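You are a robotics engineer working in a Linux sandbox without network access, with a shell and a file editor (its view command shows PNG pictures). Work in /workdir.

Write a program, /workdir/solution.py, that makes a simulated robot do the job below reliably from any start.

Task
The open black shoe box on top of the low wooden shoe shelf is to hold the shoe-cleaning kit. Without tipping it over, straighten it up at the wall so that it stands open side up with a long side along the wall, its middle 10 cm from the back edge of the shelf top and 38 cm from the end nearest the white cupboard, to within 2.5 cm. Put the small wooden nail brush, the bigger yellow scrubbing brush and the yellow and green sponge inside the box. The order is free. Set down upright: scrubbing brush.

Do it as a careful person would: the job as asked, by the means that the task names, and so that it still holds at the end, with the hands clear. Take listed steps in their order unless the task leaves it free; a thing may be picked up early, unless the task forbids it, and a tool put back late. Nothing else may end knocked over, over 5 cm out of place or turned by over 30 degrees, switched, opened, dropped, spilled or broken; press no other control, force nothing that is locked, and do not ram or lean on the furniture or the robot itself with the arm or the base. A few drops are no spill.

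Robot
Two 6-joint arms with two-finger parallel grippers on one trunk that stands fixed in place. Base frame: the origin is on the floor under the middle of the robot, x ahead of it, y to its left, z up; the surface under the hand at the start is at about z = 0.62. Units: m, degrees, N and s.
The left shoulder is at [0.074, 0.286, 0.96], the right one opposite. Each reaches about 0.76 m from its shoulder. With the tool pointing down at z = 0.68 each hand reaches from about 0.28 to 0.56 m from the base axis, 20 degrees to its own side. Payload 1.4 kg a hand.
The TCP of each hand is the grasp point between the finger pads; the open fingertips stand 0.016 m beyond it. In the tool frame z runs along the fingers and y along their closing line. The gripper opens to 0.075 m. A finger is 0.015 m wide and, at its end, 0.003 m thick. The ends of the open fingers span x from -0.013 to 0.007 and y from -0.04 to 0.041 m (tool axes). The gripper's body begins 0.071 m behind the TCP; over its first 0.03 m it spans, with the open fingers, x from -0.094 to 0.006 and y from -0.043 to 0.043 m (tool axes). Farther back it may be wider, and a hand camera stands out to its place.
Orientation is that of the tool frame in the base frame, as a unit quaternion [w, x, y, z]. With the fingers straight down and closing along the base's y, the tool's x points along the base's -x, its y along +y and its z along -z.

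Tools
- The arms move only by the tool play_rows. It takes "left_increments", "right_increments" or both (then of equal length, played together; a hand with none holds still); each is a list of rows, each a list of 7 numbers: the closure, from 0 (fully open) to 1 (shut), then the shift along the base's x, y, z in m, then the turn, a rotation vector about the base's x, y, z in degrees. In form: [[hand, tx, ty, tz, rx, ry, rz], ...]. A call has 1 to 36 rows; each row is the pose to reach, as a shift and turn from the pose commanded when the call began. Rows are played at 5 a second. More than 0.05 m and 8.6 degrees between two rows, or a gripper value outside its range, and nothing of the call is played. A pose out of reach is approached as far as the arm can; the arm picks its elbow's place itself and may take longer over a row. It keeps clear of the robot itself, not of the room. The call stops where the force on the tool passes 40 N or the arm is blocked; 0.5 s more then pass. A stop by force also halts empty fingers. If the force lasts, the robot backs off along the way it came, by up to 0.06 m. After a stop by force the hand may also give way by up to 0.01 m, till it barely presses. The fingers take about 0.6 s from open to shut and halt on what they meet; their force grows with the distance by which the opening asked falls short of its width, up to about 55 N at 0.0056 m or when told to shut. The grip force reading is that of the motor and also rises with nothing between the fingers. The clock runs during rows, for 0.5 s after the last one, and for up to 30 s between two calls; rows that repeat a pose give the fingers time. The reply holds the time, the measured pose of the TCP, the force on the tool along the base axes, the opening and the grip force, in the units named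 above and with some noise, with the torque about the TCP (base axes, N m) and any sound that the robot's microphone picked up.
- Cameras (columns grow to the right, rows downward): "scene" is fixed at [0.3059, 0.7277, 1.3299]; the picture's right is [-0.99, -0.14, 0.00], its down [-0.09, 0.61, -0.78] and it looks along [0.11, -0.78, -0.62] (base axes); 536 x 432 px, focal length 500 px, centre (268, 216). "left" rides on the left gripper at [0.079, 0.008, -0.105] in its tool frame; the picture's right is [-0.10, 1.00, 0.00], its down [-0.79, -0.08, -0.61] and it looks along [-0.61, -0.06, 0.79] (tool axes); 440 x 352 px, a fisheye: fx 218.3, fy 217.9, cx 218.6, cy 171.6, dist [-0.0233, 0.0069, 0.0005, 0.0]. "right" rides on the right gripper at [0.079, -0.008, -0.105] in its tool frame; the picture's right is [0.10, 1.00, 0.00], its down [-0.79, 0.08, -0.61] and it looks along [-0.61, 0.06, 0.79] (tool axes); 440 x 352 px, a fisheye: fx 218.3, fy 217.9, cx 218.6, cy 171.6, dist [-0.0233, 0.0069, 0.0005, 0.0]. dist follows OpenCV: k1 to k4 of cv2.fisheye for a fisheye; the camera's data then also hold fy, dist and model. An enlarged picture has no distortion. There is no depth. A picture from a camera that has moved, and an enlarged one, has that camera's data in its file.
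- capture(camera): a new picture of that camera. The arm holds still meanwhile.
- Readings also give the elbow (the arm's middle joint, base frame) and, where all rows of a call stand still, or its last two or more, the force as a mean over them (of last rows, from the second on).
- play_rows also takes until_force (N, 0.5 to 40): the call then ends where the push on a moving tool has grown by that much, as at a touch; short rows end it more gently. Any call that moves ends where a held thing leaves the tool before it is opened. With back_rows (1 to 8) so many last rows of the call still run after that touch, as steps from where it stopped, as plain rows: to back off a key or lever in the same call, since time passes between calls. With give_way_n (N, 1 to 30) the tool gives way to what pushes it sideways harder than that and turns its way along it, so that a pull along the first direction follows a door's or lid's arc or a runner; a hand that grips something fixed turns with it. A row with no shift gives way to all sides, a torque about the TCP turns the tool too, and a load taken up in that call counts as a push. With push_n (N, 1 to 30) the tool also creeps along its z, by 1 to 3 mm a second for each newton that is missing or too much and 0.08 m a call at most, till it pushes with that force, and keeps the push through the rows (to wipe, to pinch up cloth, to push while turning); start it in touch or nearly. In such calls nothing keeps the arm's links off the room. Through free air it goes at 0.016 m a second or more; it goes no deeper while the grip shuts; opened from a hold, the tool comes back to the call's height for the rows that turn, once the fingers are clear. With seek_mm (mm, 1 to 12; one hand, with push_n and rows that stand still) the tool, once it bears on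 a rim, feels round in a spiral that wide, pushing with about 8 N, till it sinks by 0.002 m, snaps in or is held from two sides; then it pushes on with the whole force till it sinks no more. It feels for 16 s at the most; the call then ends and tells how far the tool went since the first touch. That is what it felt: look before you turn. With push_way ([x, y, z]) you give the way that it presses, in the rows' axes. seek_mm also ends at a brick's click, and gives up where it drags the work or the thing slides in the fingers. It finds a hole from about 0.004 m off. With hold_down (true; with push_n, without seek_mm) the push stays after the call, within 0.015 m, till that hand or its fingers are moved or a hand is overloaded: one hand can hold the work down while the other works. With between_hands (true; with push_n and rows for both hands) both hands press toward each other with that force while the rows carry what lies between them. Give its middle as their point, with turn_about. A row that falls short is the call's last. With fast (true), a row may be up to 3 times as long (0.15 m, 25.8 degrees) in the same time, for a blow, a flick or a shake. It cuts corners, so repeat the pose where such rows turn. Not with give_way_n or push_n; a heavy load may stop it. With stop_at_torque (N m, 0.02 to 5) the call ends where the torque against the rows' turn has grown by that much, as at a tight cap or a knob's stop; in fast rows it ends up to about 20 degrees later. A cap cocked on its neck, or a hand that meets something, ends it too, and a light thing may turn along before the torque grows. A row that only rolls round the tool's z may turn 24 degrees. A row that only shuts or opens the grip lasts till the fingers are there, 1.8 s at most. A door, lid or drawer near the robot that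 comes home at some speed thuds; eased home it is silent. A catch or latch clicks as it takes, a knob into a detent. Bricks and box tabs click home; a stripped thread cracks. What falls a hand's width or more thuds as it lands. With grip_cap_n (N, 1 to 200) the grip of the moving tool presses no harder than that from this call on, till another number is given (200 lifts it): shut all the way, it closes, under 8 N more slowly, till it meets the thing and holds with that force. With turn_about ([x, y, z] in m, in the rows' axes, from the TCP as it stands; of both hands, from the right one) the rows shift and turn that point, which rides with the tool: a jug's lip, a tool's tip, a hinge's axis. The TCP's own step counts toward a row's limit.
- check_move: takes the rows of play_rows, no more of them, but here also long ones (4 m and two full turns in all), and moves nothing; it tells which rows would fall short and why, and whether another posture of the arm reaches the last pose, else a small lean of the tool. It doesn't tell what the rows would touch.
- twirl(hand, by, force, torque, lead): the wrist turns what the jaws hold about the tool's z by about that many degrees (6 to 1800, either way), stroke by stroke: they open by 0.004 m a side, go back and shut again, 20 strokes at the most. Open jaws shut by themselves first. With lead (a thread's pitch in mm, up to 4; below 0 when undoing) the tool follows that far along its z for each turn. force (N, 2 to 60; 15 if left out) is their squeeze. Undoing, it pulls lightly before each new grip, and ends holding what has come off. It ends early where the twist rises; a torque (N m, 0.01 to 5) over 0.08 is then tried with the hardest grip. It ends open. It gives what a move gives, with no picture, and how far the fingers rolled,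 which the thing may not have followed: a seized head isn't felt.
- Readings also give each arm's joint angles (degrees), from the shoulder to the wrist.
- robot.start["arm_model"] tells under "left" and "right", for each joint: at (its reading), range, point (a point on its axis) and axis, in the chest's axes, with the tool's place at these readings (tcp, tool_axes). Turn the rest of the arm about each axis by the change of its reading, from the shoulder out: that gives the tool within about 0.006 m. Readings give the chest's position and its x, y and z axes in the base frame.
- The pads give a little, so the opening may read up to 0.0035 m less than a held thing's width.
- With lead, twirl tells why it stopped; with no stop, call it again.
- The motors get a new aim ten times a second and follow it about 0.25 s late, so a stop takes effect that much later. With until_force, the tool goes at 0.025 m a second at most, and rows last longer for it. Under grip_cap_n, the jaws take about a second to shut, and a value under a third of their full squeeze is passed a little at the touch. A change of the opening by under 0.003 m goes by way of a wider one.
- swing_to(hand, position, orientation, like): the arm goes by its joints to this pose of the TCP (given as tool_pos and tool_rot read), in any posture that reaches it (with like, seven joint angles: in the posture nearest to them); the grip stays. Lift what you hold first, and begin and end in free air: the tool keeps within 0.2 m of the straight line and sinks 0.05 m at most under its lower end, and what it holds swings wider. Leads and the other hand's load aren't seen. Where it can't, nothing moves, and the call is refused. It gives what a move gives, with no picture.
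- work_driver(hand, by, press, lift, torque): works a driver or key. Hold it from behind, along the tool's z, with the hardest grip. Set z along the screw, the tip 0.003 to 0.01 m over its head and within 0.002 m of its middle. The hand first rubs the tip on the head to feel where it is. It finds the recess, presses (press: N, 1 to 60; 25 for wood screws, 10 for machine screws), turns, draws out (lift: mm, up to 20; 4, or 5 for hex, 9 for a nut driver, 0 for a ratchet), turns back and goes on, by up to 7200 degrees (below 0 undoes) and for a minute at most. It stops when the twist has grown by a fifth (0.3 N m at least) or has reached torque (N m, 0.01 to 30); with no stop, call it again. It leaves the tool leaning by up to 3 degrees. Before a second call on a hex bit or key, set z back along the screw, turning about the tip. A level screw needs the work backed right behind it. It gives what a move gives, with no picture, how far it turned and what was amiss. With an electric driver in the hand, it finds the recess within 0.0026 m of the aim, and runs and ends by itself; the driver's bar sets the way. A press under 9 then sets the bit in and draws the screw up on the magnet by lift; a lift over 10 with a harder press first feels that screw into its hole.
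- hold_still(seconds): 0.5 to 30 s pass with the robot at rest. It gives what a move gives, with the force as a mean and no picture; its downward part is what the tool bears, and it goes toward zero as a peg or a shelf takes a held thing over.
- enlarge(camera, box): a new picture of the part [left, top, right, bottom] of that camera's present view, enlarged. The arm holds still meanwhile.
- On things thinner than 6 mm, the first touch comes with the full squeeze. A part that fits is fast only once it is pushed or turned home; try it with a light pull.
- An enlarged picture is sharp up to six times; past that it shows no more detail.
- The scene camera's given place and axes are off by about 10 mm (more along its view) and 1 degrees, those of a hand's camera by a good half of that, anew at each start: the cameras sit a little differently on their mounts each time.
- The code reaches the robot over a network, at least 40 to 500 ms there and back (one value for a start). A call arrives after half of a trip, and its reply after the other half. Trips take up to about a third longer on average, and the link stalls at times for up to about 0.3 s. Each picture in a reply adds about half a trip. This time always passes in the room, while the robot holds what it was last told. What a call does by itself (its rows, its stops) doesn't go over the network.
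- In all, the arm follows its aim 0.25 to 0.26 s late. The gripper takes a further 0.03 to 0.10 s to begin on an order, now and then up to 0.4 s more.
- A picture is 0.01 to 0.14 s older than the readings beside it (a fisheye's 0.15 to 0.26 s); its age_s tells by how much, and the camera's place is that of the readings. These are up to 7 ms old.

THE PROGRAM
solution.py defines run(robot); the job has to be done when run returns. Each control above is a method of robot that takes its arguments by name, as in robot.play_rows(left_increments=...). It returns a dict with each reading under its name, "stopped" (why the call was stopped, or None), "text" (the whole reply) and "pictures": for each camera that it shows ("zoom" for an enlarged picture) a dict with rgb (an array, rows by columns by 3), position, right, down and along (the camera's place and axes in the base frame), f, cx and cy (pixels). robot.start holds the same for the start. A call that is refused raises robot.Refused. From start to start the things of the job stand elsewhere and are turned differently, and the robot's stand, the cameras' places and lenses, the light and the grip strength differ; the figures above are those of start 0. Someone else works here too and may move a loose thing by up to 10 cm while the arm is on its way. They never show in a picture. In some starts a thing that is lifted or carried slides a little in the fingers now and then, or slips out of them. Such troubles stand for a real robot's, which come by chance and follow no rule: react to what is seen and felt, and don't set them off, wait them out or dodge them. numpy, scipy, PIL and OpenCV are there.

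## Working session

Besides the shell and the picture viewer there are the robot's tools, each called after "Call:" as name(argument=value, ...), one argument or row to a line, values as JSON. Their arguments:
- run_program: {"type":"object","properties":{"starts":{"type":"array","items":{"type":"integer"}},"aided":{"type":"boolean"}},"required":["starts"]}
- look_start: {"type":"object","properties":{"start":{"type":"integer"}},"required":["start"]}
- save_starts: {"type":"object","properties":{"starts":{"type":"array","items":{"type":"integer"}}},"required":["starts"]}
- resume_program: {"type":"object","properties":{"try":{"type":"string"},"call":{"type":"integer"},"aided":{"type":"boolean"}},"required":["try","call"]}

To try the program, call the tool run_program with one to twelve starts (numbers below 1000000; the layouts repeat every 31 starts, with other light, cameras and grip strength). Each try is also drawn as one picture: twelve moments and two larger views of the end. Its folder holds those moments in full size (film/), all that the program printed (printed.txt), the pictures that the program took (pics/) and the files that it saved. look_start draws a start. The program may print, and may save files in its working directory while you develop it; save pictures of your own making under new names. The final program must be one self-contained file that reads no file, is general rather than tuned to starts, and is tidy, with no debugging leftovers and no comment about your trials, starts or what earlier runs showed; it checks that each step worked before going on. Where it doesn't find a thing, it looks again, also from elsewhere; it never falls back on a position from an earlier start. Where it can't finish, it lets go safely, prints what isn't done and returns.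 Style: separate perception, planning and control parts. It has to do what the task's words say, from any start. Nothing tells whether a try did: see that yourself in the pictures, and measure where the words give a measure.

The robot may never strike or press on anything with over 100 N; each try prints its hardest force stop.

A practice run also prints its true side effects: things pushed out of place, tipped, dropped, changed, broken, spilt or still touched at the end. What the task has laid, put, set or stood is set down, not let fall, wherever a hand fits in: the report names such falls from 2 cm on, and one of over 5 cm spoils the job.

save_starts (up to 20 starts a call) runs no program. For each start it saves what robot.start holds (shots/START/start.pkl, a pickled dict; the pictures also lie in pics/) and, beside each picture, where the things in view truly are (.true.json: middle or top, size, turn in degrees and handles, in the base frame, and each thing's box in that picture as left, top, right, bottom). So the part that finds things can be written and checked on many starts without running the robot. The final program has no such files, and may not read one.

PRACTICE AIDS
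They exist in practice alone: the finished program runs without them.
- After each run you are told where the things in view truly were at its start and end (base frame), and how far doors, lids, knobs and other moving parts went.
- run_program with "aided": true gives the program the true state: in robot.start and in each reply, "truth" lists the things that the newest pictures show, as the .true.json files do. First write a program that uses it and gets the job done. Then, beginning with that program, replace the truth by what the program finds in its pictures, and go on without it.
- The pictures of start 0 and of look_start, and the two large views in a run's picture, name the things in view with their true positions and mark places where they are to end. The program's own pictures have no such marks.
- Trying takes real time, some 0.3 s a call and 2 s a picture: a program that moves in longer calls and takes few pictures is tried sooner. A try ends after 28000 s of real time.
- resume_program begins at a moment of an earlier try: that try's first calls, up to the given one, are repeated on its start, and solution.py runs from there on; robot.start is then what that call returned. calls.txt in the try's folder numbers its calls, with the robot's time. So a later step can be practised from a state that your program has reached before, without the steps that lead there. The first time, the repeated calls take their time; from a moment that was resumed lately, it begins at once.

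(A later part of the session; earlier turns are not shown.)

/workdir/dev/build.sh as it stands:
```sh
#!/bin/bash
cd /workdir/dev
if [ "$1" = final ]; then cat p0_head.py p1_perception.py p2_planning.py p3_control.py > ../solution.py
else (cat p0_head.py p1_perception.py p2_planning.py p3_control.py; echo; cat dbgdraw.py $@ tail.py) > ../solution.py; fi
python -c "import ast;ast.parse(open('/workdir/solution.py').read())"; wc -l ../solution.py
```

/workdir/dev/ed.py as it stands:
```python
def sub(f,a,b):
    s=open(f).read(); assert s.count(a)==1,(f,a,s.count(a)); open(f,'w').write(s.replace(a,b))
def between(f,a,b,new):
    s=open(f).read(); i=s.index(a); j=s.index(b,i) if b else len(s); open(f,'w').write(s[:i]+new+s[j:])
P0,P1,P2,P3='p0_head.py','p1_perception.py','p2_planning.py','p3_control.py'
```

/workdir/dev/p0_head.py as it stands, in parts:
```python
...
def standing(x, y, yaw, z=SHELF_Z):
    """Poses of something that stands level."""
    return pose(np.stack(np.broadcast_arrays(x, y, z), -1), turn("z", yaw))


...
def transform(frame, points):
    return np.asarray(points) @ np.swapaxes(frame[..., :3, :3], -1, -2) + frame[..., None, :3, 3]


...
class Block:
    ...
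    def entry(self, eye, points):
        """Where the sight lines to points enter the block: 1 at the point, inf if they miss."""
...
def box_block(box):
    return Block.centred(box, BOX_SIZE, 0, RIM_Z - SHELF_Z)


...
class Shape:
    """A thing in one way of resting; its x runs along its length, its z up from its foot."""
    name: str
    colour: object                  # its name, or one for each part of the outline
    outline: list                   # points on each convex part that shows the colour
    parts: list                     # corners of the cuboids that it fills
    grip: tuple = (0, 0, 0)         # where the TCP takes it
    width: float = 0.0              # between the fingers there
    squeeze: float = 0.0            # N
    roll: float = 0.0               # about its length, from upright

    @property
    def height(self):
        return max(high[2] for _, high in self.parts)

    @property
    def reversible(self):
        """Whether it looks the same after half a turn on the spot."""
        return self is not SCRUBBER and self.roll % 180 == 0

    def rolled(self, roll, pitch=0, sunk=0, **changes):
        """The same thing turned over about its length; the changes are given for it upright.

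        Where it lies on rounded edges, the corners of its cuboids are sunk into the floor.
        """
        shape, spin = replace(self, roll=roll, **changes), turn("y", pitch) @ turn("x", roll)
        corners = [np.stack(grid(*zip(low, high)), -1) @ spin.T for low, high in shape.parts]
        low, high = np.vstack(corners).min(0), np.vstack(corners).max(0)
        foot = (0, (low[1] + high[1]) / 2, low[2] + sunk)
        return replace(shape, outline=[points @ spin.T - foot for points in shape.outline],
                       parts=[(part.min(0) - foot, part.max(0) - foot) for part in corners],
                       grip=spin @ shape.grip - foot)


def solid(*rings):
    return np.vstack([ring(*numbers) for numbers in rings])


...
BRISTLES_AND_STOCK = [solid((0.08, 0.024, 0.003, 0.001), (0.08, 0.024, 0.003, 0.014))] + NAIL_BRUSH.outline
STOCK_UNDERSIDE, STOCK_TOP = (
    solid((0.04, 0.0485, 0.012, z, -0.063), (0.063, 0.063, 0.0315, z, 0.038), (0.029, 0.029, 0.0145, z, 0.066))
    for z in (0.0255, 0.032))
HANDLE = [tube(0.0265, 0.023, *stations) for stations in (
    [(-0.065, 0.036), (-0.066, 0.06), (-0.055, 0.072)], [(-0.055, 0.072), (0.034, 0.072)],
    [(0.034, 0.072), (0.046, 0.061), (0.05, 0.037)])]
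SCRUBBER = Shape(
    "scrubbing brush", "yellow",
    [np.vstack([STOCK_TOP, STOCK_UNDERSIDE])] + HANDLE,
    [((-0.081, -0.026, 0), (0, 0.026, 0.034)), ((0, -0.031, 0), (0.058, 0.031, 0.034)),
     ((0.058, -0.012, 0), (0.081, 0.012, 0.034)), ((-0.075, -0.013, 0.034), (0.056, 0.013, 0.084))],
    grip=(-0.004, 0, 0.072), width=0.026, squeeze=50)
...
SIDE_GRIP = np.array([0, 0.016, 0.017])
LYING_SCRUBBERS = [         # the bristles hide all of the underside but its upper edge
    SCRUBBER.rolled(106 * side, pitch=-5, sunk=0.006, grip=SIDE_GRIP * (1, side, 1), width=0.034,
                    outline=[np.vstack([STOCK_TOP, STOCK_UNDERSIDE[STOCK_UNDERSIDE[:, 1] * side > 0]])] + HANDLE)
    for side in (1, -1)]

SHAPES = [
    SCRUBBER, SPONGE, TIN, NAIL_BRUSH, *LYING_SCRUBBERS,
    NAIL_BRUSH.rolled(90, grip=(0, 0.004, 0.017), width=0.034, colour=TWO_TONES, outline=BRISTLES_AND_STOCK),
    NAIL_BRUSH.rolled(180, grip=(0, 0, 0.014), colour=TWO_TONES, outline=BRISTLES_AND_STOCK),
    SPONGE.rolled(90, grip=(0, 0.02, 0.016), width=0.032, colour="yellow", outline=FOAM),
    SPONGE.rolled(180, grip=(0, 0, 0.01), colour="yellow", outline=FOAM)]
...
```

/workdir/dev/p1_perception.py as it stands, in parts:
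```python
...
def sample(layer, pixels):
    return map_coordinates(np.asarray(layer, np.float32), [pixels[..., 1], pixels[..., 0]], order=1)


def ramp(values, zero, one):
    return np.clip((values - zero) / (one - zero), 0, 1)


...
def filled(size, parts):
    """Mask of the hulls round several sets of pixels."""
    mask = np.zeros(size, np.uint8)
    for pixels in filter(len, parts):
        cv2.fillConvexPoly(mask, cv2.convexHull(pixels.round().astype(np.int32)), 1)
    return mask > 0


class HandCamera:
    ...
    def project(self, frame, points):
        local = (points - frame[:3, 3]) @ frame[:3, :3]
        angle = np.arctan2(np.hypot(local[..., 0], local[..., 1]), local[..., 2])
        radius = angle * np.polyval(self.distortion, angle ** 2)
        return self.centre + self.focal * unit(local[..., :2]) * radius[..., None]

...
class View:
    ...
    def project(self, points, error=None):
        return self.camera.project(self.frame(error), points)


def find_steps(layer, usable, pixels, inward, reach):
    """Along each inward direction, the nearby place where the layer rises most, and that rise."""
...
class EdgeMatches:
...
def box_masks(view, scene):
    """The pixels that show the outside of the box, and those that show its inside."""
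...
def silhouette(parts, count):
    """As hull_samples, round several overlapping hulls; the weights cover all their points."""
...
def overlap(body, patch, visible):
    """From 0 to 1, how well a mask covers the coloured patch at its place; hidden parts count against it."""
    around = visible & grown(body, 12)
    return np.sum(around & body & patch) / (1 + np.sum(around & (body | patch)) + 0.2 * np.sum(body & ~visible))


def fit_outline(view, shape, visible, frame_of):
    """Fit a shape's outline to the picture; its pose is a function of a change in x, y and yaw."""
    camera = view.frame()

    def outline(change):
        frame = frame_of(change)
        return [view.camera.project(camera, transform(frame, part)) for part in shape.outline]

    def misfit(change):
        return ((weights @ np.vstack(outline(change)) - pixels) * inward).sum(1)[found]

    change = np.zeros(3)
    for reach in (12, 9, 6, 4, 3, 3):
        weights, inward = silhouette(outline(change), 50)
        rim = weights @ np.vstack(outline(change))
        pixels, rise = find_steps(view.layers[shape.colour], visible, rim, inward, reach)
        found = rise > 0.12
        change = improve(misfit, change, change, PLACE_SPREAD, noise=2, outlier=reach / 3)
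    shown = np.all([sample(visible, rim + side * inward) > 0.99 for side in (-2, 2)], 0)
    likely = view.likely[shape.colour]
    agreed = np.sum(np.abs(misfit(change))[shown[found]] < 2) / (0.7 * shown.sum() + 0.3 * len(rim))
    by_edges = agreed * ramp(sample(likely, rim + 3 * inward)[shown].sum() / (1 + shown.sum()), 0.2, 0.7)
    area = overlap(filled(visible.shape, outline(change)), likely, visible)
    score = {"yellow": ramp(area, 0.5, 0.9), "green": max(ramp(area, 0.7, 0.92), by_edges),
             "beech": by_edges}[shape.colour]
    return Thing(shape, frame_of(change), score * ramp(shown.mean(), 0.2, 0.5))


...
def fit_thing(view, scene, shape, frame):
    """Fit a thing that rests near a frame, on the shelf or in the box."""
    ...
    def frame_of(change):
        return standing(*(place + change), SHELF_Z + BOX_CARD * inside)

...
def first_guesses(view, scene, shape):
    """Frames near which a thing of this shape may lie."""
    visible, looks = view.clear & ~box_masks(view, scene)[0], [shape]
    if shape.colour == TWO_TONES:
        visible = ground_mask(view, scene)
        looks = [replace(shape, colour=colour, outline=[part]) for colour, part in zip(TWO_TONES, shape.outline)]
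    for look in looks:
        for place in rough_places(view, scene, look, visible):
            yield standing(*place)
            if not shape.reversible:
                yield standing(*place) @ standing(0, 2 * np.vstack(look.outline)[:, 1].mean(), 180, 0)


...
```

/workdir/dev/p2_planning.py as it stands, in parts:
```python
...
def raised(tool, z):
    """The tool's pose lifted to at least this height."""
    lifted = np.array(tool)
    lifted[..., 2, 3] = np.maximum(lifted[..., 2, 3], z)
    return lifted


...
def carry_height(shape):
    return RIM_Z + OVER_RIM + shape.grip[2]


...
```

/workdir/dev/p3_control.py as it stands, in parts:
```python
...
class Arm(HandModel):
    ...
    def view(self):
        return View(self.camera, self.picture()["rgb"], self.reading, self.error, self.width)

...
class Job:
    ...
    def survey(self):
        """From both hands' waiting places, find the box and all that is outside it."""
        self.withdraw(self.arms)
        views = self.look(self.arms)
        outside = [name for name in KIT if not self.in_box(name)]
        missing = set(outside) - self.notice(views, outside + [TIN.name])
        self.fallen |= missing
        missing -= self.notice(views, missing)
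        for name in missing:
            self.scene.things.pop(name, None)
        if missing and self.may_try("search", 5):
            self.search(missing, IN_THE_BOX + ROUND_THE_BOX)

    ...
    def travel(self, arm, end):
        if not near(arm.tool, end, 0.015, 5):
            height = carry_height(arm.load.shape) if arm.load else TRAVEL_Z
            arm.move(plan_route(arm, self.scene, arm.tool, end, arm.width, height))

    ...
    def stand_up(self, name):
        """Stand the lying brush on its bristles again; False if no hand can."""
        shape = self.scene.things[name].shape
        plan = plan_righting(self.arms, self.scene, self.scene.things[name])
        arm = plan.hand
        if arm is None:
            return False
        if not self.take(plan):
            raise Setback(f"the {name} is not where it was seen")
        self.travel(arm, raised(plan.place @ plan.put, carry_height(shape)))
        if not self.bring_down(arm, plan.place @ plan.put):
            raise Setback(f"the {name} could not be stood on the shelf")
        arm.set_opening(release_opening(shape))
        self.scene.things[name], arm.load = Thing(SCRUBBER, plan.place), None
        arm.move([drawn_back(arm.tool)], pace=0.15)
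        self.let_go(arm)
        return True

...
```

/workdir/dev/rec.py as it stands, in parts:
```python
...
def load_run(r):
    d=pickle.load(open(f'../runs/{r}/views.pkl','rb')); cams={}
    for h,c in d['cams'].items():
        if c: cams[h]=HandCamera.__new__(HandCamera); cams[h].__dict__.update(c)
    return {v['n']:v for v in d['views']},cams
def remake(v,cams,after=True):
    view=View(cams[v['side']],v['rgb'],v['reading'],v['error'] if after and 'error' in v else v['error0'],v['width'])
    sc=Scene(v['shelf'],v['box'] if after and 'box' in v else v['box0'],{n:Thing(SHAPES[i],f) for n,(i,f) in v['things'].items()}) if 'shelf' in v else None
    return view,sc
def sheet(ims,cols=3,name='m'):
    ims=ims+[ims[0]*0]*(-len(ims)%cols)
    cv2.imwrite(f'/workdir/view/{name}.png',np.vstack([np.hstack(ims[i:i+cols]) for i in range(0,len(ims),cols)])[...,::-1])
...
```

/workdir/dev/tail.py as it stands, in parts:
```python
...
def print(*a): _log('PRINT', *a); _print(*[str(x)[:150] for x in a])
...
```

```bash
cd /workdir/dev; python - <<'E'
from rec import *
V,cams=load_run('030_start128')
print([(n,v['side']) for n,v in V.items() if 139<=n<=160])
print(V[141]['truth']['scrubbing brush'], V[141]['truth'].get('shoe shelf top'))
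E
RAW=1 S=1.3 python rec.py 030_start128 141 156 158
```

```text
[(140, 'left'), (141, 'right'), (143, 'left'), (145, 'left'), (147, 'left'), (149, 'left'), (152, 'right'), (154, 'right'), (156, 'right'), (158, 'right')]
{'name': 'scrubbing brush', 'centre': [0.519, 0.25, 0.645], 'size': [0.163, 0.063, 0.084], 'yaw': -76.0, 'tilt': 108, 'foot_top_z': [0.597, 0.693], 'handles': [[0.547, 0.266, 0.634]]} {'name': 'shoe shelf top', 'top': [0.475, -0.1, 0.62], 'size': [0.74, 0.31], 'yaw': -90.0}
```

View /workdir/view/m.png

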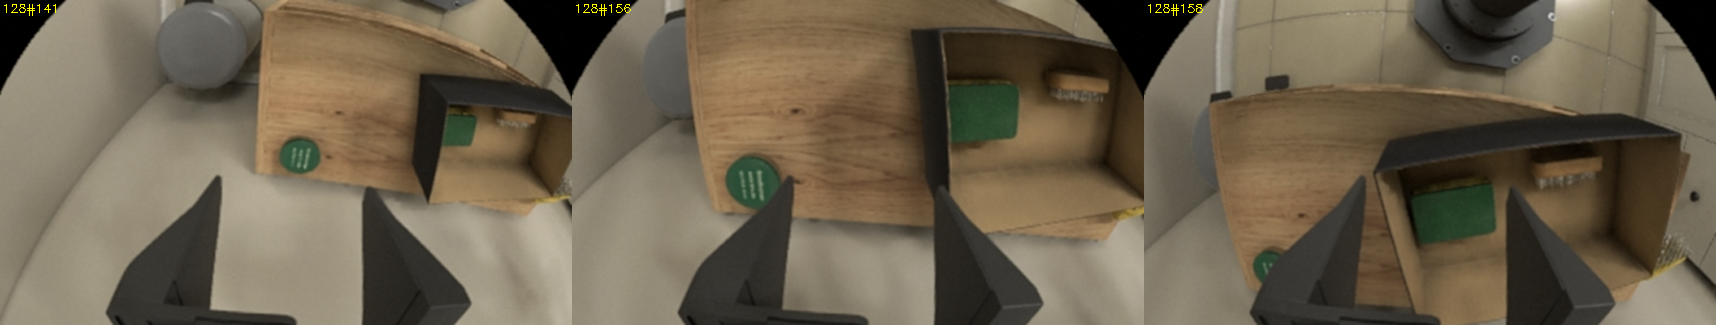

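```bash
cd /workdir/dev; RAW=1 S=1.3 python rec.py 030_start128 140 145 147
```

```text
(no output)
```

View /workdir/view/m.png

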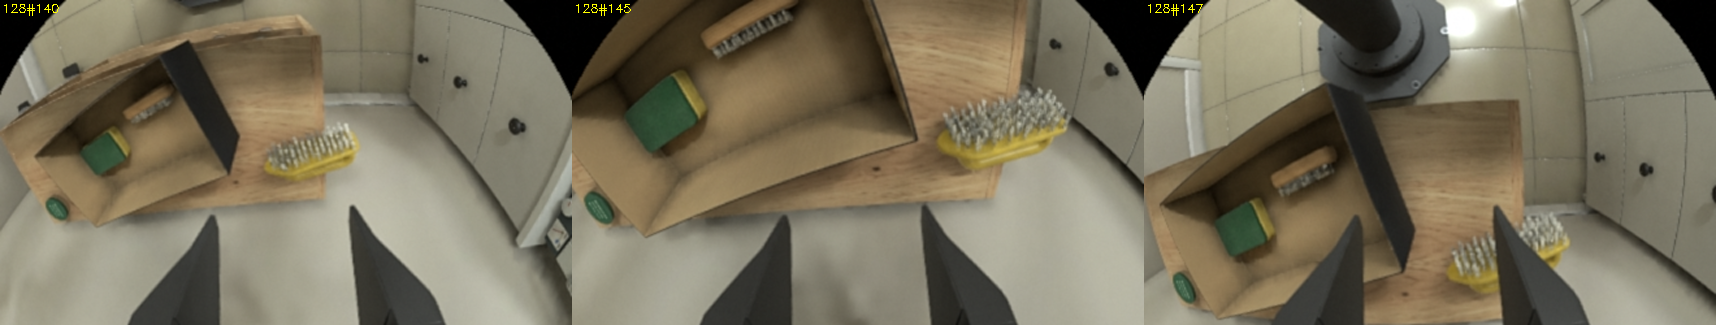

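```bash
cd /workdir/dev; mkdir -p old/v30; cp p?_*.py old/v30/; python - <<'E'
from ed import *
sub(P0,'''    roll: float = 0.0               # about its length, from upright
''','''    roll: float = 0.0               # about its length, from upright
    screens: list = ()              # points on each convex part that may hide the colour
''')
sub(P0,'''        return replace(shape, outline=[points @ spin.T - foot for points in shape.outline],
''','''        return replace(shape, outline=[points @ spin.T - foot for points in shape.outline],
                       screens=[points @ spin.T - foot for points in shape.screens],
''')
sub(P0,'''STOCK_UNDERSIDE, STOCK_TOP = (
    solid((0.04, 0.0485, 0.012, z, -0.063), (0.063, 0.063, 0.0315, z, 0.038), (0.029, 0.029, 0.0145, z, 0.066))
    for z in (0.0255, 0.032))''','''BRISTLE_TIPS, STOCK_UNDERSIDE, STOCK_TOP = (
    solid((0.04, 0.0485, 0.012, z, -0.063), (0.063, 0.063, 0.0315, z, 0.038), (0.029, 0.029, 0.0145, z, 0.066))
    for z in (0.002, 0.0255, 0.032))''')
sub(P0,'''LYING_SCRUBBERS = [         # the bristles hide all of the underside but its upper edge
    SCRUBBER.rolled(106 * side, pitch=-5, sunk=0.006, grip=SIDE_GRIP * (1, side, 1), width=0.034,
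                    outline=[np.vstack([STOCK_TOP, STOCK_UNDERSIDE[STOCK_UNDERSIDE[:, 1] * side > 0]])] + HANDLE)
    for side in (1, -1)]''','''LYING_SCRUBBERS = [
    SCRUBBER.rolled(106 * side, pitch=-5, sunk=0.006, grip=SIDE_GRIP * (1, side, 1), width=0.034,
                    screens=[np.vstack([BRISTLE_TIPS, STOCK_UNDERSIDE]) * (0.9, 0.8, 1)])
    for side in (1, -1)]''')
sub(P1,'''    change = np.zeros(3)
    for reach in (12, 9, 6, 4, 3, 3):
        weights, inward = silhouette(outline(change), 50)''','''    def screened(change):
        frame, middle = frame_of(change), shape.outline[0].mean(0)
        toward_eye = transform(np.linalg.inv(frame), [view.eye])[0] - middle
        return filled(visible.shape, [view.camera.project(camera, transform(frame, part))
                                      for part in shape.screens if toward_eye @ (part.mean(0) - middle) > 0])

    change, unscreened = np.zeros(3), visible
    for reach in (12, 9, 6, 4, 3, 3):
        visible = unscreened & ~screened(change)
        weights, inward = silhouette(outline(change), 50)''')
E
time python t_lying.py | cut -c1-260
```

```text
00914 t106 46/78/63 e2 | 6/43/0 e5 | 38/77/67 e2 | 14/78/71 e6 | 24/86/60 e0
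01214 t106 46/76/64 e2 | 3/41/0 e4 | 34/83/67 e1 | 44/82/70 e1 | 38/70/63 e2 | 40/57/53 e6 | 23/80/66 e2 | 25/83/65 e2 | 47/69/62 e1 | 58/70/75 e11 | 30/76/66 e1 | 36/75/66 e1 | 38/77/74 e1 | 25/40/35 e1 | 40/84/78 e2 | 28/81/70 e2 | 35/87/76 e2 | 31/63/52 e2 
01314 t106 46/77/65 e2 | 0/40/0 e4 | 44/76/70 e3 | 39/80/64 e1 | 44/44/38 e2
030128 t108 0/0/0 e32 | 0/0/28 e3 | 0/0/0 e29 | 0/0/0 e575 | 0/0/7 e5 | 0/8/7 e13 | 0/0/35 e3 | 0/25/37 e4 | 0/0/52 e4 | 0/10/28 e5 | 0/0/15 e5
030140 t106 29/51/32 e12 | 0/39/51 e2 | 30/45/77 e1 | 36/48/48 e20 | 29/41/68 e1 | 25/47/68 e1 | 29/77/95 e4 | 0/0/0 e16 | 19/52/51 e12 | 32/51/64 e0 | 22/41/28 e13
found 30 of 53 false max 0.00
real	0m23.539s
user	0m40.190s
sys	0m2.826s
```

```bash
cd /workdir/dev; cat > t_lying2.py <<'E'
from rec import *
NS=[s for s in SHAPES if s.name=='scrubbing brush'][1:]
ims=[]
for a in sys.argv[1:]:
    if '_' in a: V,cams=load_run(a); continue
    v=V[int(a)]; view,sc=remake(v,cams); t=v['truth']['scrubbing brush']
    c=np.array(t['centre']); c[:2]+=sc.shelf[:2,3]-np.array(v['truth']['shoe shelf top']['top'][:2])
    fits=[fit_thing(view,sc,s,standing(c[0],c[1],t['yaw']+k)) for s in NS for k in (0,180)]
    f2=[fit_thing(view,sc,s,p) for s in NS for p in first_guesses(view,sc,s)]
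    print(a,np.round([f.score for f in fits],2),'guess',np.round(max([f.score for f in f2]+[0]),2))
    f=max(fits+f2,key=lambda f:f.score)
    Z=4; px=view.project(c[None])[0].astype(int)
    im=cv2.resize(v['rgb'],None,fx=Z,fy=Z,interpolation=cv2.INTER_CUBIC)
    m=cv2.resize(np.dstack([view.likely['yellow']*200]*3).astype(np.uint8),None,fx=Z,fy=Z,interpolation=cv2.INTER_NEAREST)
    for I in (im,m):
        for parts,col in ((f.shape.outline,(255,0,0)),(f.shape.screens,(0,0,255))):
            for p in parts:
                h=cv2.convexHull(((view.project(transform(f.frame,p))+0.5)*Z).astype(np.int32)); cv2.polylines(I,[h],True,col,1)
    R=max(45,int(0.1*218/np.linalg.norm(view.eye-c))+5)
    def crop(I):
        I=cv2.copyMakeBorder(I,400,400,400,400,0); x,y=px*Z+400
        return cv2.resize(I[y-R*Z:y+R*Z,x-R*Z:x+R*Z],(300,300),interpolation=cv2.INTER_AREA)
    ims.append(np.vstack([crop(im),crop(m)]))
sheet(ims,len(ims))
E
python - <<'E'
from rec import *
V,cams=load_run('030_start140')
print([(n,v['side'][0],v['where'][-12:]) for n,v in V.items() if n>200 and v['truth'].get('scrubbing brush',{}).get('tilt',0)>60][:14])
E
python t_lying2.py 030_start128 140 145 147 030_start140 222 223
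```

```text
[(222, 'l', 'survey>look'), (223, 'r', 'survey>look'), (225, 'l', '>search>look'), (227, 'l', '>search>look'), (230, 'l', 'till_at>look'), (234, 'l', 'till_at>look'), (251, 'l', 'e>refit>look'), (256, 'l', 'e>refit>look'), (260, 'l', 'survey>look'), (261, 'r', 'survey>look'), (263, 'l', '>search>look'), (265, 'l', '>search>look'), (268, 'l', 'till_at>look'), (272, 'l', 'till_at>look')]
140 [0.   0.22 0.33 0.  ] guess 0
145 [0.   0.24 0.38 0.  ] guess 0
147 [0. 0. 0. 0.] guess 0
222 [0.   0.04 0.31 0.  ] guess 0.51
223 [0. 0. 0. 0.] guess 0
```

View /workdir/view/m.png

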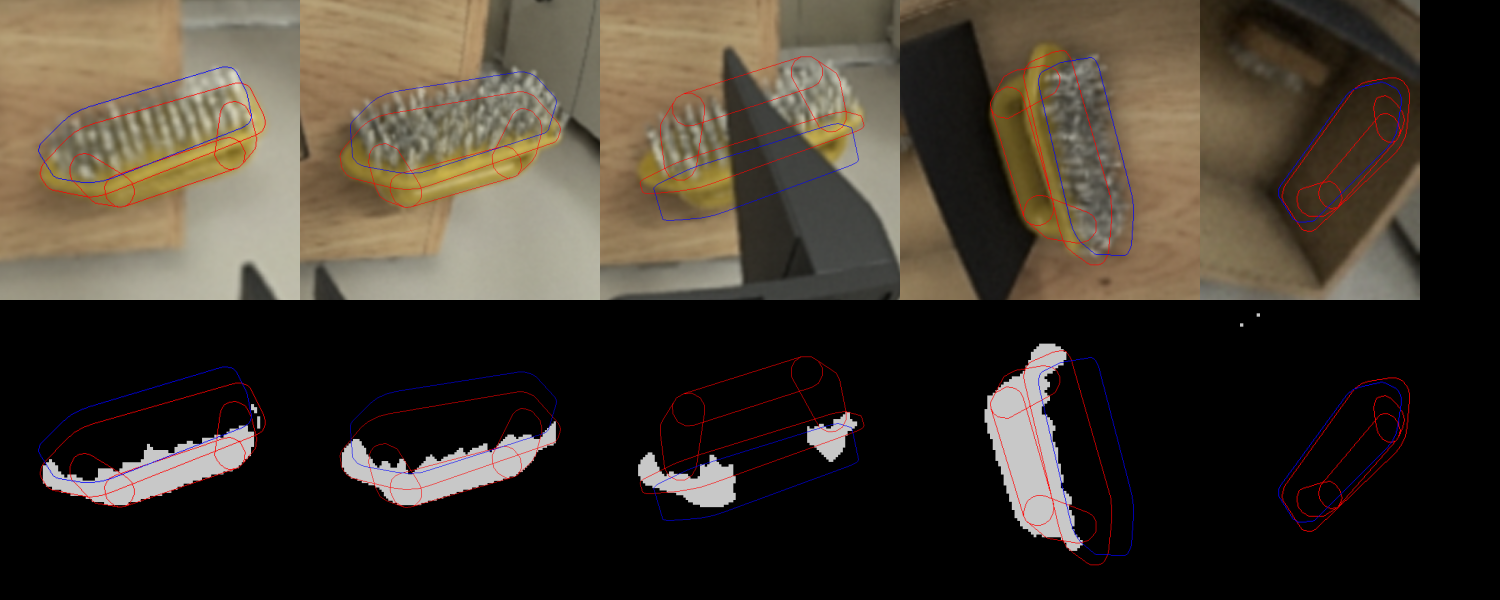

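```bash
cd /workdir/dev; python - <<'E'
from ed import *
sub(P1,'''    change, unscreened = np.zeros(3), visible
    for reach in (12, 9, 6, 4, 3, 3):
        visible = unscreened & ~screened(change)
''','''    change = np.zeros(3)
    for reach in (12, 9, 6, 4, 3, 3):
''')
sub(P1,'''find_steps(view.layers[shape.colour], visible, rim, inward, reach)''','''find_steps(view.layers[shape.colour], visible & ~screened(change), rim, inward, reach)''')
sub(P1,'''overlap(filled(visible.shape, outline(change)), likely, visible)''','''overlap(filled(visible.shape, outline(change)) & ~screened(change), likely, visible)''')
sub(P1,'''    for look in looks:
''','''    if shape.screens:
        looks.append(replace(shape, outline=shape.outline[:1]))
    for look in looks:
''')
E
time python t_lying.py | cut -c1-260; python t_lying2.py 030_start128 140 145 030_start140 222 230 234
```

```text
00914 t106 46/49/38 e2 | 6/45/44 e5 | 38/46/40 e2 | 14/81/72 e6 | 24/62/41 e0
01214 t106 46/47/34 e2 | 3/42/39 e4 | 34/62/49 e1 | 44/58/49 e1 | 38/46/41 e2 | 40/57/53 e6 | 23/55/43 e2 | 25/59/44 e2 | 47/45/37 e11 | 58/70/75 e11 | 30/57/48 e1 | 36/51/43 e1 | 38/53/51 e1 | 25/40/25 e1 | 40/60/54 e2 | 28/62/51 e2 | 35/61/52 e2 | 31/35/28 e
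01314 t106 46/46/37 e2 | 0/40/39 e5 | 44/44/40 e3 | 39/57/49 e1 | 44/52/61 e19
030128 t108 0/32/48 e4 | 0/21/43 e3 | 0/45/51 e4 | 0/0/6 e4 | 0/41/50 e5 | 0/17/18 e8 | 0/21/43 e3 | 0/43/44 e4 | 0/55/56 e4 | 0/31/43 e5 | 0/26/44 e5
030140 t106 29/64/51 e12 | 0/39/51 e2 | 30/25/57 e1 | 36/53/50 e19 | 29/24/48 e1 | 25/29/44 e1 | 29/77/96 e4 | 0/0/0 e16 | 19/52/52 e3 | 32/62/58 e14 | 22/59/55 e14
found 6 of 53 false max 0.00
140 [0.   0.23 0.46 0.  ] guess 0.48
145 [0.   0.26 0.49 0.  ] guess 0.51
222 [0.   0.19 0.47 0.  ] guess 0.64
230 [0.   0.24 0.54 0.  ] guess 0.57
234 [0.   0.04 0.5  0.  ] guess 0.53
real	0m40.233s
user	1m11.168s
sys	0m3.139s
```

View /workdir/view/m.png

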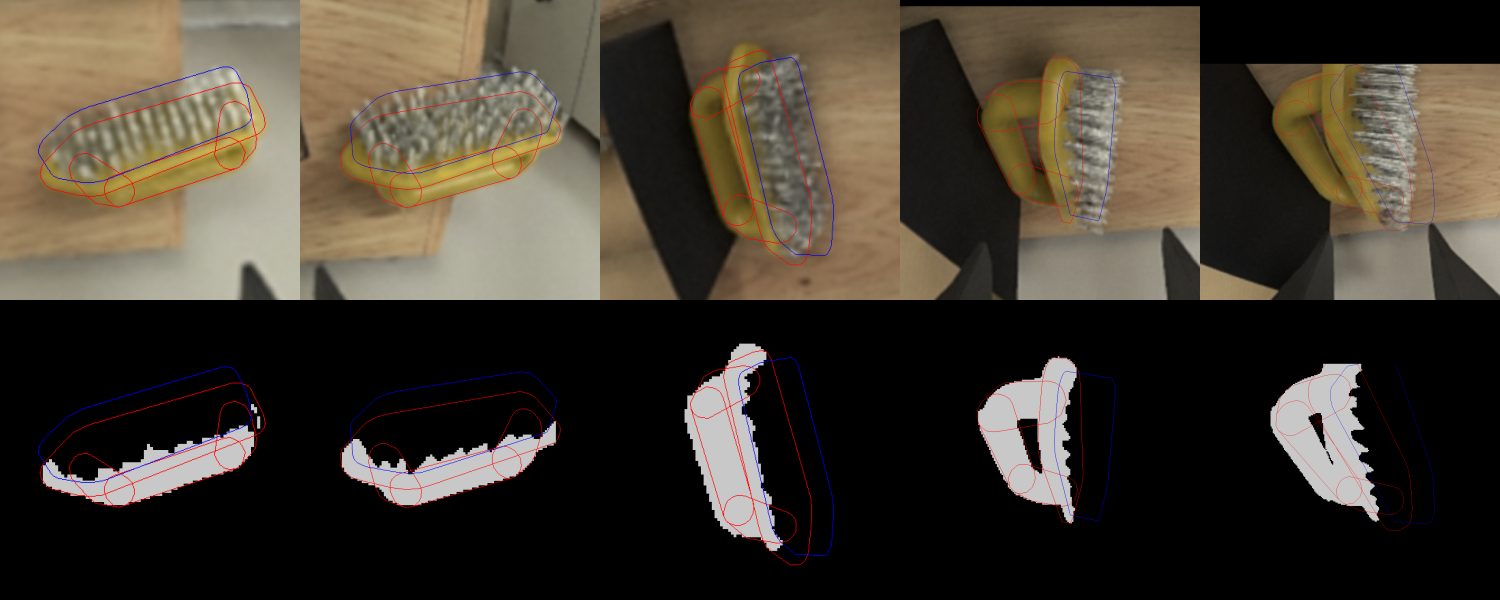

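```bash
cd /workdir/dev; cat > t_lying3.py <<'E'
from rec import *
from multiprocessing import Pool
cv2.setNumThreads(0)
jobs=[]
for r in ['009_start14','012_start14','030_start128','030_start140']:
    V,cams=load_run(r); seen=set()
    for n,v in V.items():
        t=v['truth'].get('scrubbing brush')
        if not t or 'error' not in v or v['load'] or 'release' in v['where'] or 'bring' in v['where'] or not 0.6<t['centre'][2]<0.67 or t.get('tilt',0)<60: continue
        key=(tuple(np.round(np.array(t['centre'])/0.03)),tuple(np.round(v['reading'][:3,3]/0.1)))
        if key in seen: continue
        seen.add(key); view,sc=remake(v,cams); c=np.array(t['centre']); c[:2]+=sc.shelf[:2,3]-np.array(v['truth']['shoe shelf top']['top'][:2])
        visible = view.clear & ~box_masks(view, sc)[0]
        if sample(visible,view.project(c[None]))[0]>0.5 and box_block(sc.box).entry(view.eye,c[None])[0]>1: jobs.append((r,n,view,sc,c,t['yaw']))
def make(p):
    zr,xr,yr,xt,yt,dx=p
    root=STOCK_TOP*(xr,yr,0)+(dx,0,zr); tip=STOCK_TOP*(xt,yt,0)+(dx,0,0.002)
    return [SCRUBBER.rolled(106*side,pitch=-5,sunk=0.006,screens=[np.vstack([root,tip])]) for side in (1,-1)]
def starts(j):
    r,n,view,sc,c,yaw=j
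    return [max([fit_thing(view,sc,s,standing(c[0],c[1],yaw+k)@standing(0,dy,0,0)) for k in (0,180) for dy in (-0.01,0,0.01)],key=lambda f:f.score).frame for s in make((0.021,0.85,0.7,0.95,0.9,0))]
def ev(p):
    S=make(p); sc=np.array([[fit_thing(j[2],j[3],s,f).score for s,f in zip(S,F)] for j,F in zip(jobs,ST)])
    right=np.array([int(j[0][:3]=='030') for j in jobs]); i=np.arange(len(jobs))
    good,bad=sc[i,right],sc[i,1-right]
    return p,good.mean(),np.percentile(good,20),(good>bad).mean(),(good>0.62).mean()
ST=Pool(4).map(starts,jobs); print(len(jobs))
P=[(zr,xr,yr,xt,yt,0) for zr in (0.016,0.019,0.022) for xr,yr in ((0.85,0.6),(0.9,0.75),(0.95,0.9)) for xt,yt in ((0.9,0.7),(1.0,0.9),(1.05,1.05))]
for x in sorted(Pool(4).map(ev,P),key=lambda x:-x[1])[:8]: print(x[0],np.round(x[1:],2))
E
time python t_lying3.py
```

```text
44
(0.016, 0.9, 0.75, 1.0, 0.9, 0) [0.76 0.55 0.91 0.77]
(0.016, 0.9, 0.75, 1.05, 1.05, 0) [0.76 0.56 0.86 0.77]
(0.016, 0.9, 0.75, 0.9, 0.7, 0) [0.76 0.54 0.89 0.77]
(0.019, 0.85, 0.6, 1.05, 1.05, 0) [0.75 0.56 0.89 0.77]
(0.019, 0.85, 0.6, 1.0, 0.9, 0) [0.75 0.51 0.89 0.75]
(0.019, 0.85, 0.6, 0.9, 0.7, 0) [0.74 0.51 0.89 0.77]
(0.016, 0.95, 0.9, 1.0, 0.9, 0) [0.74 0.6  0.86 0.77]
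(0.019, 0.9, 0.75, 1.0, 0.9, 0) [0.74 0.59 0.91 0.8 ]
real	0m37.245s
user	1m10.486s
sys	0m0.793s
```

```bash
cd /workdir/dev; python - <<'E'
from ed import *
sub(P0,'''BRISTLE_TIPS, STOCK_UNDERSIDE, STOCK_TOP = (
    solid((0.04, 0.0485, 0.012, z, -0.063), (0.063, 0.063, 0.0315, z, 0.038), (0.029, 0.029, 0.0145, z, 0.066))
    for z in (0.002, 0.0255, 0.032))''','''SOLE = solid((0.04, 0.0485, 0.012, 0, -0.063), (0.063, 0.063, 0.0315, 0, 0.038), (0.029, 0.029, 0.0145, 0, 0.066))
STOCK = np.vstack([SOLE + (0, 0, 0.0255), SOLE + (0, 0, 0.032)])
BRISTLES = np.vstack([SOLE * (1, 0.9, 1) + (0, 0, 0.002), SOLE * (0.9, 0.75, 1) + (0, 0, 0.018)])''')
sub(P0,'''[np.vstack([STOCK_TOP, STOCK_UNDERSIDE])] + HANDLE''','''[STOCK] + HANDLE''')
sub(P0,'''    SCRUBBER.rolled(106 * side, pitch=-5, sunk=0.006, grip=SIDE_GRIP * (1, side, 1), width=0.034,
                    screens=[np.vstack([BRISTLE_TIPS, STOCK_UNDERSIDE]) * (0.9, 0.8, 1)])
''','''    SCRUBBER.rolled(106 * side, pitch=-5, sunk=0.006, grip=SIDE_GRIP * (1, side, 1), width=0.034, screens=[BRISTLES])
''')
sub(P1,'''    score = {"yellow": ramp(area, 0.5, 0.9), "green": max(ramp(area, 0.7, 0.92), by_edges),
             "beech": by_edges}[shape.colour]''','''    score = {"yellow": ramp(area, 0.3 if shape.screens else 0.5, 0.9),
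             "green": max(ramp(area, 0.7, 0.92), by_edges), "beech": by_edges}[shape.colour]''')
E
python t_lying.py | cut -c1-200; UP="023 026" python t_lying.py | cut -c1-900
```

```text
00914 t106 45/94/87 e2 | 6/62/63 e7 | 38/93/91 e2 | 14/89/81 e6 | 25/94/80 e0
01214 t106 46/94/87 e2 | 3/61/59 e4 | 34/100/87 e1 | 40/98/87 e1 | 40/92/87 e2 | 36/72/69 e6 | 23/93/83 e2 | 25/95/82 e2 | 48/87/87 e1 | 58/82/83 e11 | 30/91/83 e1 | 35/95/88 e1 | 40/95/90 e1 | 24/87/
01314 t106 46/94/87 e2 | 0/60/59 e5 | 44/92/91 e4 | 40/97/78 e1 | 43/96/79 e2
030128 t108 0/75/85 e4 | 0/59/81 e3 | 0/72/86 e4 | 0/40/44 e5 | 0/59/70 e5 | 0/24/22 e18 | 0/61/85 e3 | 0/73/86 e4 | 0/77/88 e4 | 0/64/75 e5 | 0/53/62 e5
030140 t106 29/35/92 e1 | 0/59/68 e2 | 30/74/94 e1 | 38/78/93 e2 | 27/75/94 e1 | 25/77/92 e1 | 29/84/97 e4 | 0/9/7 e35 | 19/68/68 e3 | 31/83/96 e0 | 23/79/94 e1
found 47 of 53 false max 0.00
211 lying wins [('102', 128, array([0.65, 0.68, 0.68])), ('126', 12, array([0.55, 0.67, 0.75])), ('127', 12, array([0.46, 0.58, 0.64]))] false max 0.58
```

```bash
cd /workdir/dev; python - <<'E'
from ed import *
sub(P3,'''        self.travel(arm, raised(plan.place @ plan.put, carry_height(shape)))
        if not self.bring_down''','''        self.look(self.arms)
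        self.travel(arm, raised(plan.place @ plan.put, carry_height(shape)))
        if not self.bring_down''')
E
cat x_placed.py; cat x_drop2.py; ./build.sh x_placed.py; sed -n 137,141p ../runs/030_start128/calls.txt | cut -c1-100;  sed -n 219,223p ../runs/030_start140/calls.txt | cut -c1-100
```

```text
_i00 = Job.__init__
def _i01(job, robot):
    _i00(job, robot); job.fallen.add('nail brush')
_s00 = Job.survey
def _s01(job):
    _s00(job)
    if not hasattr(job, 'once'): job.once = job.placed = {n for n in KIT if job.in_box(n) and n != SCRUBBER.name}
Job.survey = _s01

import zlib
_X = dict(rng=None, plan=None)
_take00, _down00, _init00 = Job.take, Job.bring_down, Job.__init__
def _xinit(job, robot):
    _init00(job, robot)
    r = _X['rng'] = np.random.default_rng(zlib.crc32(robot.start['pictures']['left']['rgb'][100:110, 200:210].tobytes()))
    _X['plan'] = {n: r.choice(X_MODES) for n in ['scrubbing brush', 'nail brush']}
def _xdrop(arm, name, roll):
    print('DROP', name, _X['plan'].pop(name), round(roll))
    if roll: arm.follow([arm.tool @ pose((0, 0, 0), turn('x', roll))])
    arm.set_opening(FULL_OPENING); arm.set_opening(0)
    raise Setback('dropped')
def _xtake(job, plan):
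    ok = _take00(job, plan)
    if ok and _X['plan'].get(plan.name) == 'lift': _xdrop(plan.hand, plan.name, _X['rng'].choice([-1, 1]) * _X['rng'].uniform(15, 40))
    return ok
def _xdown(job, arm, target):
    name = arm.load.shape.name; m = _X['plan'].get(name)
    if m == 'over': arm.move([raised(target, carry_height(arm.load.shape))])
    if m in ('approach', 'over'): _xdrop(arm, name, 0)
    return _down00(job, arm, target)
X_MODES = ['lift']
Job.take, Job.bring_down, Job.__init__ = _xtake, _xdown, _xinit
1986 ../solution.py
137 215.8 s play_rows
138 217.2 s play_rows
139 219.8 s play_rows
140 219.8 s capture
141 219.9 s capture
219 384.2 s play_rows
220 385.7 s play_rows
221 387.9 s play_rows
222 388.1 s capture
223 388.3 s capture
```

Call:
resume_program(
  try="030_start128",
  call=139,
  aided=true,
)

```text
start 128: the program ran to its end; ended at 483 s after 145 calls; force stops 0; side effects: nail brush tipped; picture: runs/031_start128/film.png
truly, at the start (base frame, m): shoe box middle [0.425, -0.044, 0.678], turned 105.0 degrees; shoe shelf top top [0.475, -0.1, 0.62], turned -90.0 degrees; nail brush middle [0.379, -0.269, 0.637], turned -9.0 degrees; shoe box top [0.425, -0.044, 0.624], turned 105.0 degrees; scrubbing brush middle [0.517, 0.233, 0.662], turned -19.0 degrees; sponge middle [0.434, -0.394, 0.636]
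truly, at the end (base frame, m): shoe box middle [0.535, -0.108, 0.678], turned 90.0 degrees; nail brush middle [0.502, -0.056, 0.642], turned 90.0 degrees; shoe box top [0.535, -0.108, 0.624], turned 90.0 degrees; scrubbing brush middle [0.565, -0.055, 0.666], turned 91.0 degrees; sponge middle [0.529, -0.204, 0.64]; neutral polish lid middle [0.57, -0.392, 0.639], turned 0.0 degrees; neutral shoe polish tin middle [0.57, -0.392, 0.63], turned 0.0 degrees
truly, parts that move: shoe dryer door turns from 0 (shut) to 110 (open) degrees: 0 at the start, 0 to 0 on the way, 0 at the end; shoe dryer knob turns from 0 (shut) to 90 (open) degrees: 0 at the start, 0 to 0 on the way, 0 at the end; pedal bin lid turns from 0 (shut) to 94 (open) degrees: -0 at the start, -0 to -0 on the way, -0 at the end; dampness needle turns from 0 (shut) to 64 (open) degrees: -0 at the start, -0 to -0 on the way, -0 at the end
Setback: the hand did not get over the scrubbing brush.
Setback: stopped in row 10 (left hand): the held thing left the tool; the commanded pose is now the measured one.
Done.
```

Call:
resume_program(
  try="030_start140",
  call=221,
  aided=true,
)

```text
start 140: the program ran to its end; ended at 577 s after 101 calls; force stops 0; side effects: nail brush tipped; picture: runs/032_start140/film.png
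truly, at the start (base frame, m): shoe box middle [0.444, -0.008, 0.678], turned 105.0 degrees; shoe shelf top top [0.475, -0.1, 0.62], turned -90.0 degrees; nail brush middle [0.349, -0.259, 0.637], turned -98.0 degrees; shoe box top [0.444, -0.008, 0.624], turned 105.0 degrees; scrubbing brush middle [0.423, 0.238, 0.662], turned -167.0 degrees; sponge middle [0.359, -0.387, 0.636]; shoe dryer knob middle [0.493, 0.686, 0.829], turned to 0.0 degrees (shut 0.0, open 90.0); shoe dryer door middle [0.432, 0.701, 0.985], turned to 0.0 degrees (shut 0.0, open 110.0); shoe drying cabinet middle [0.42, 0.882, 0.951], turned 0.0 degrees; top right shoe care cupboard drawer middle [0.44, 0.817, 0.63], slid to 0.0 (shut 0.0, open 0.348)
truly, at the end (base frame, m): shoe box middle [0.535, -0.113, 0.678], turned 90.0 degrees; nail brush middle [0.5, -0.058, 0.642], turned 89.0 degrees; shoe box top [0.535, -0.113, 0.624], turned 90.0 degrees; scrubbing brush middle [0.568, -0.058, 0.666], turned 90.0 degrees; sponge middle [0.527, -0.21, 0.64]; neutral polish lid middle [0.57, -0.386, 0.639], turned 0.0 degrees; neutral shoe polish tin middle [0.57, -0.386, 0.63], turned 0.0 degrees
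truly, parts that move: shoe dryer knob turns from 0 (shut) to 90 (open) degrees: 0 at the start, 0 to 0 on the way, 0 at the end; shoe dryer door turns from 0 (shut) to 110 (open) degrees: 0 at the start, 0 to 0 on the way, 0 at the end; top right shoe care cupboard drawer slides from 0 (shut) to 348 (open) mm: 0 at the start, 0 to 0 on the way, 0 at the end; pedal bin lid turns from 0 (shut) to 94 (open) degrees: -0 at the start, -0 to -0 on the way, -0 at the end
Done.
```

```bash
cd /workdir; grep -n -v "^ *#.*look" runs/031_start128/log.txt | sed -n 1,70p | cut -c1-150 | grep -n -E -B3 -A2 "PRINT" ; grep -E "scr[0-9]" runs/031_start128/log.txt | sed 's/look.*box ([^)]*)//' | cut -c1-120
```

```text
20-25:#32 287s stand_up>take l n5 g0.23  p(499 250 738) 105/-13/-4 F(0 0 -3) w57.6/0  
21-26:#33 288s stand_up>take l n4 g0.23  p(505 252 739) 105/-13/-6 F(-2 -0 -1) w57.6/0  
22-27:#34 290s stand_up>take l n4 g0.23  p(511 252 738) 104/-13/-8 F(-4 -1 2) w57.6/0  
23:28:PRINT Setback: the hand did not get over the scrubbing brush.
24-29:#35 291s let_go l n6 g0.23  p(503 251 790) 104/-13/-6 F(0 0 -2) w57.6/0  
25-30:#36 293s let_go l n3 g0.00  p(504 251 791) 105/-13/-6 F(3 1 -2) w74.4/0  
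--
33-41:#48 323s stand_up>take l n4 g0.23  p(506 242 670) 104/17/1 F(0 -0 2) w58.2/0  
34-42:#49 324s stand_up>take l n3 g1.00 grip_=50 p(503 242 671) 104/17/2 F(-2 0 4) w35.7/53  
35-43:#50 327s stand_up>take l n10 g1.00  p(498 243 806) 104/17/3 F(0 0 -0) w0.0/37 stopped in row 10 (left hand): the held thing left the tool; the comm
36:44:PRINT Setback: stopped in row 10 (left hand): the held thing left the tool; the commanded pose is now the measured one.
37-45:#51 329s let_go l n3 g0.60  p(498 243 806) 104/17/3 F(-1 0 -0) w30.0/0  
38-46:#52 330s let_go l n4 g0.60  p(498 243 806) 104/17/3 F(-0 1 -1) w30.0/0  
  #12  | pol2 1.00 (572 -397 -3d) | spo1 1.00 (-2 -2 -0d) | nai MISSING | scr MISSING | nai6 0.88 (-2 -5 1d) | scr5 0.81
  #29  | pol2 1.00 (572 -397 44d) | scr5 0.80 (-3 -1 1d)
  #31  | scr5 0.91 (-1 -0 -0d)
  #39  | pol2 1.00 (572 -397 44d) | scr5 0.81 (-3 -1 1d)
  #41  | scr5 0.86 (2 1 1d)
  #45  | scr5 0.85 (2 1 1d)
  #56  | pol2 1.00 (572 -397 -3d) | scr5 0.82 (-1 -2 -1d)
  #58  | scr5 0.95 (-1 0 0d)
  #62  | scr5 0.93 (-1 1 0d)
  #86  | pol2 1.00 (572 -396 -4d) | scr0 1.00 (-1 -1 -1d)
  #88  | scr0 1.00 (-1 0 -0d)
  #92  | scr0 1.00 (-1 1 -0d)
  #142  | nai6 0.76 (2 -2 1d) | scr0 1.00 (-2 3 -2d) | spo1 1.00 (-1 -0 0d)
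```

```bash
cd /workdir/dev; ./build.sh; mkdir -p old/v32; cp p?_*.py old/v32/; cat summ.py | head -40
```

```text
1977 ../solution.py
import json,pickle,sys,glob,os
import numpy as np
for s in sorted(int(os.path.basename(p)) for p in glob.glob('shots/*')):
    d=pickle.load(open(f'shots/{s}/start.pkl','rb'))
    th={}
    for c in ['scene','left','right']:
        for t in json.load(open(f'shots/{s}/pics/000_{c}.true.json'))['things']:
            t.pop('box',None)
            th[(t['name'],'top' in t)]=t
    print('---',s, 'cam',d['pictures']['scene']['position'],d['pictures']['scene']['along'],d['pictures']['scene']['f'],'L',d['left_tool_pos'],'R',d['right_tool_pos'],d['chest position'])
    for k,t in th.items():
        print('  ',' '.join(f'{a}={b}' if a!='name' else b for a,b in t.items()))
```

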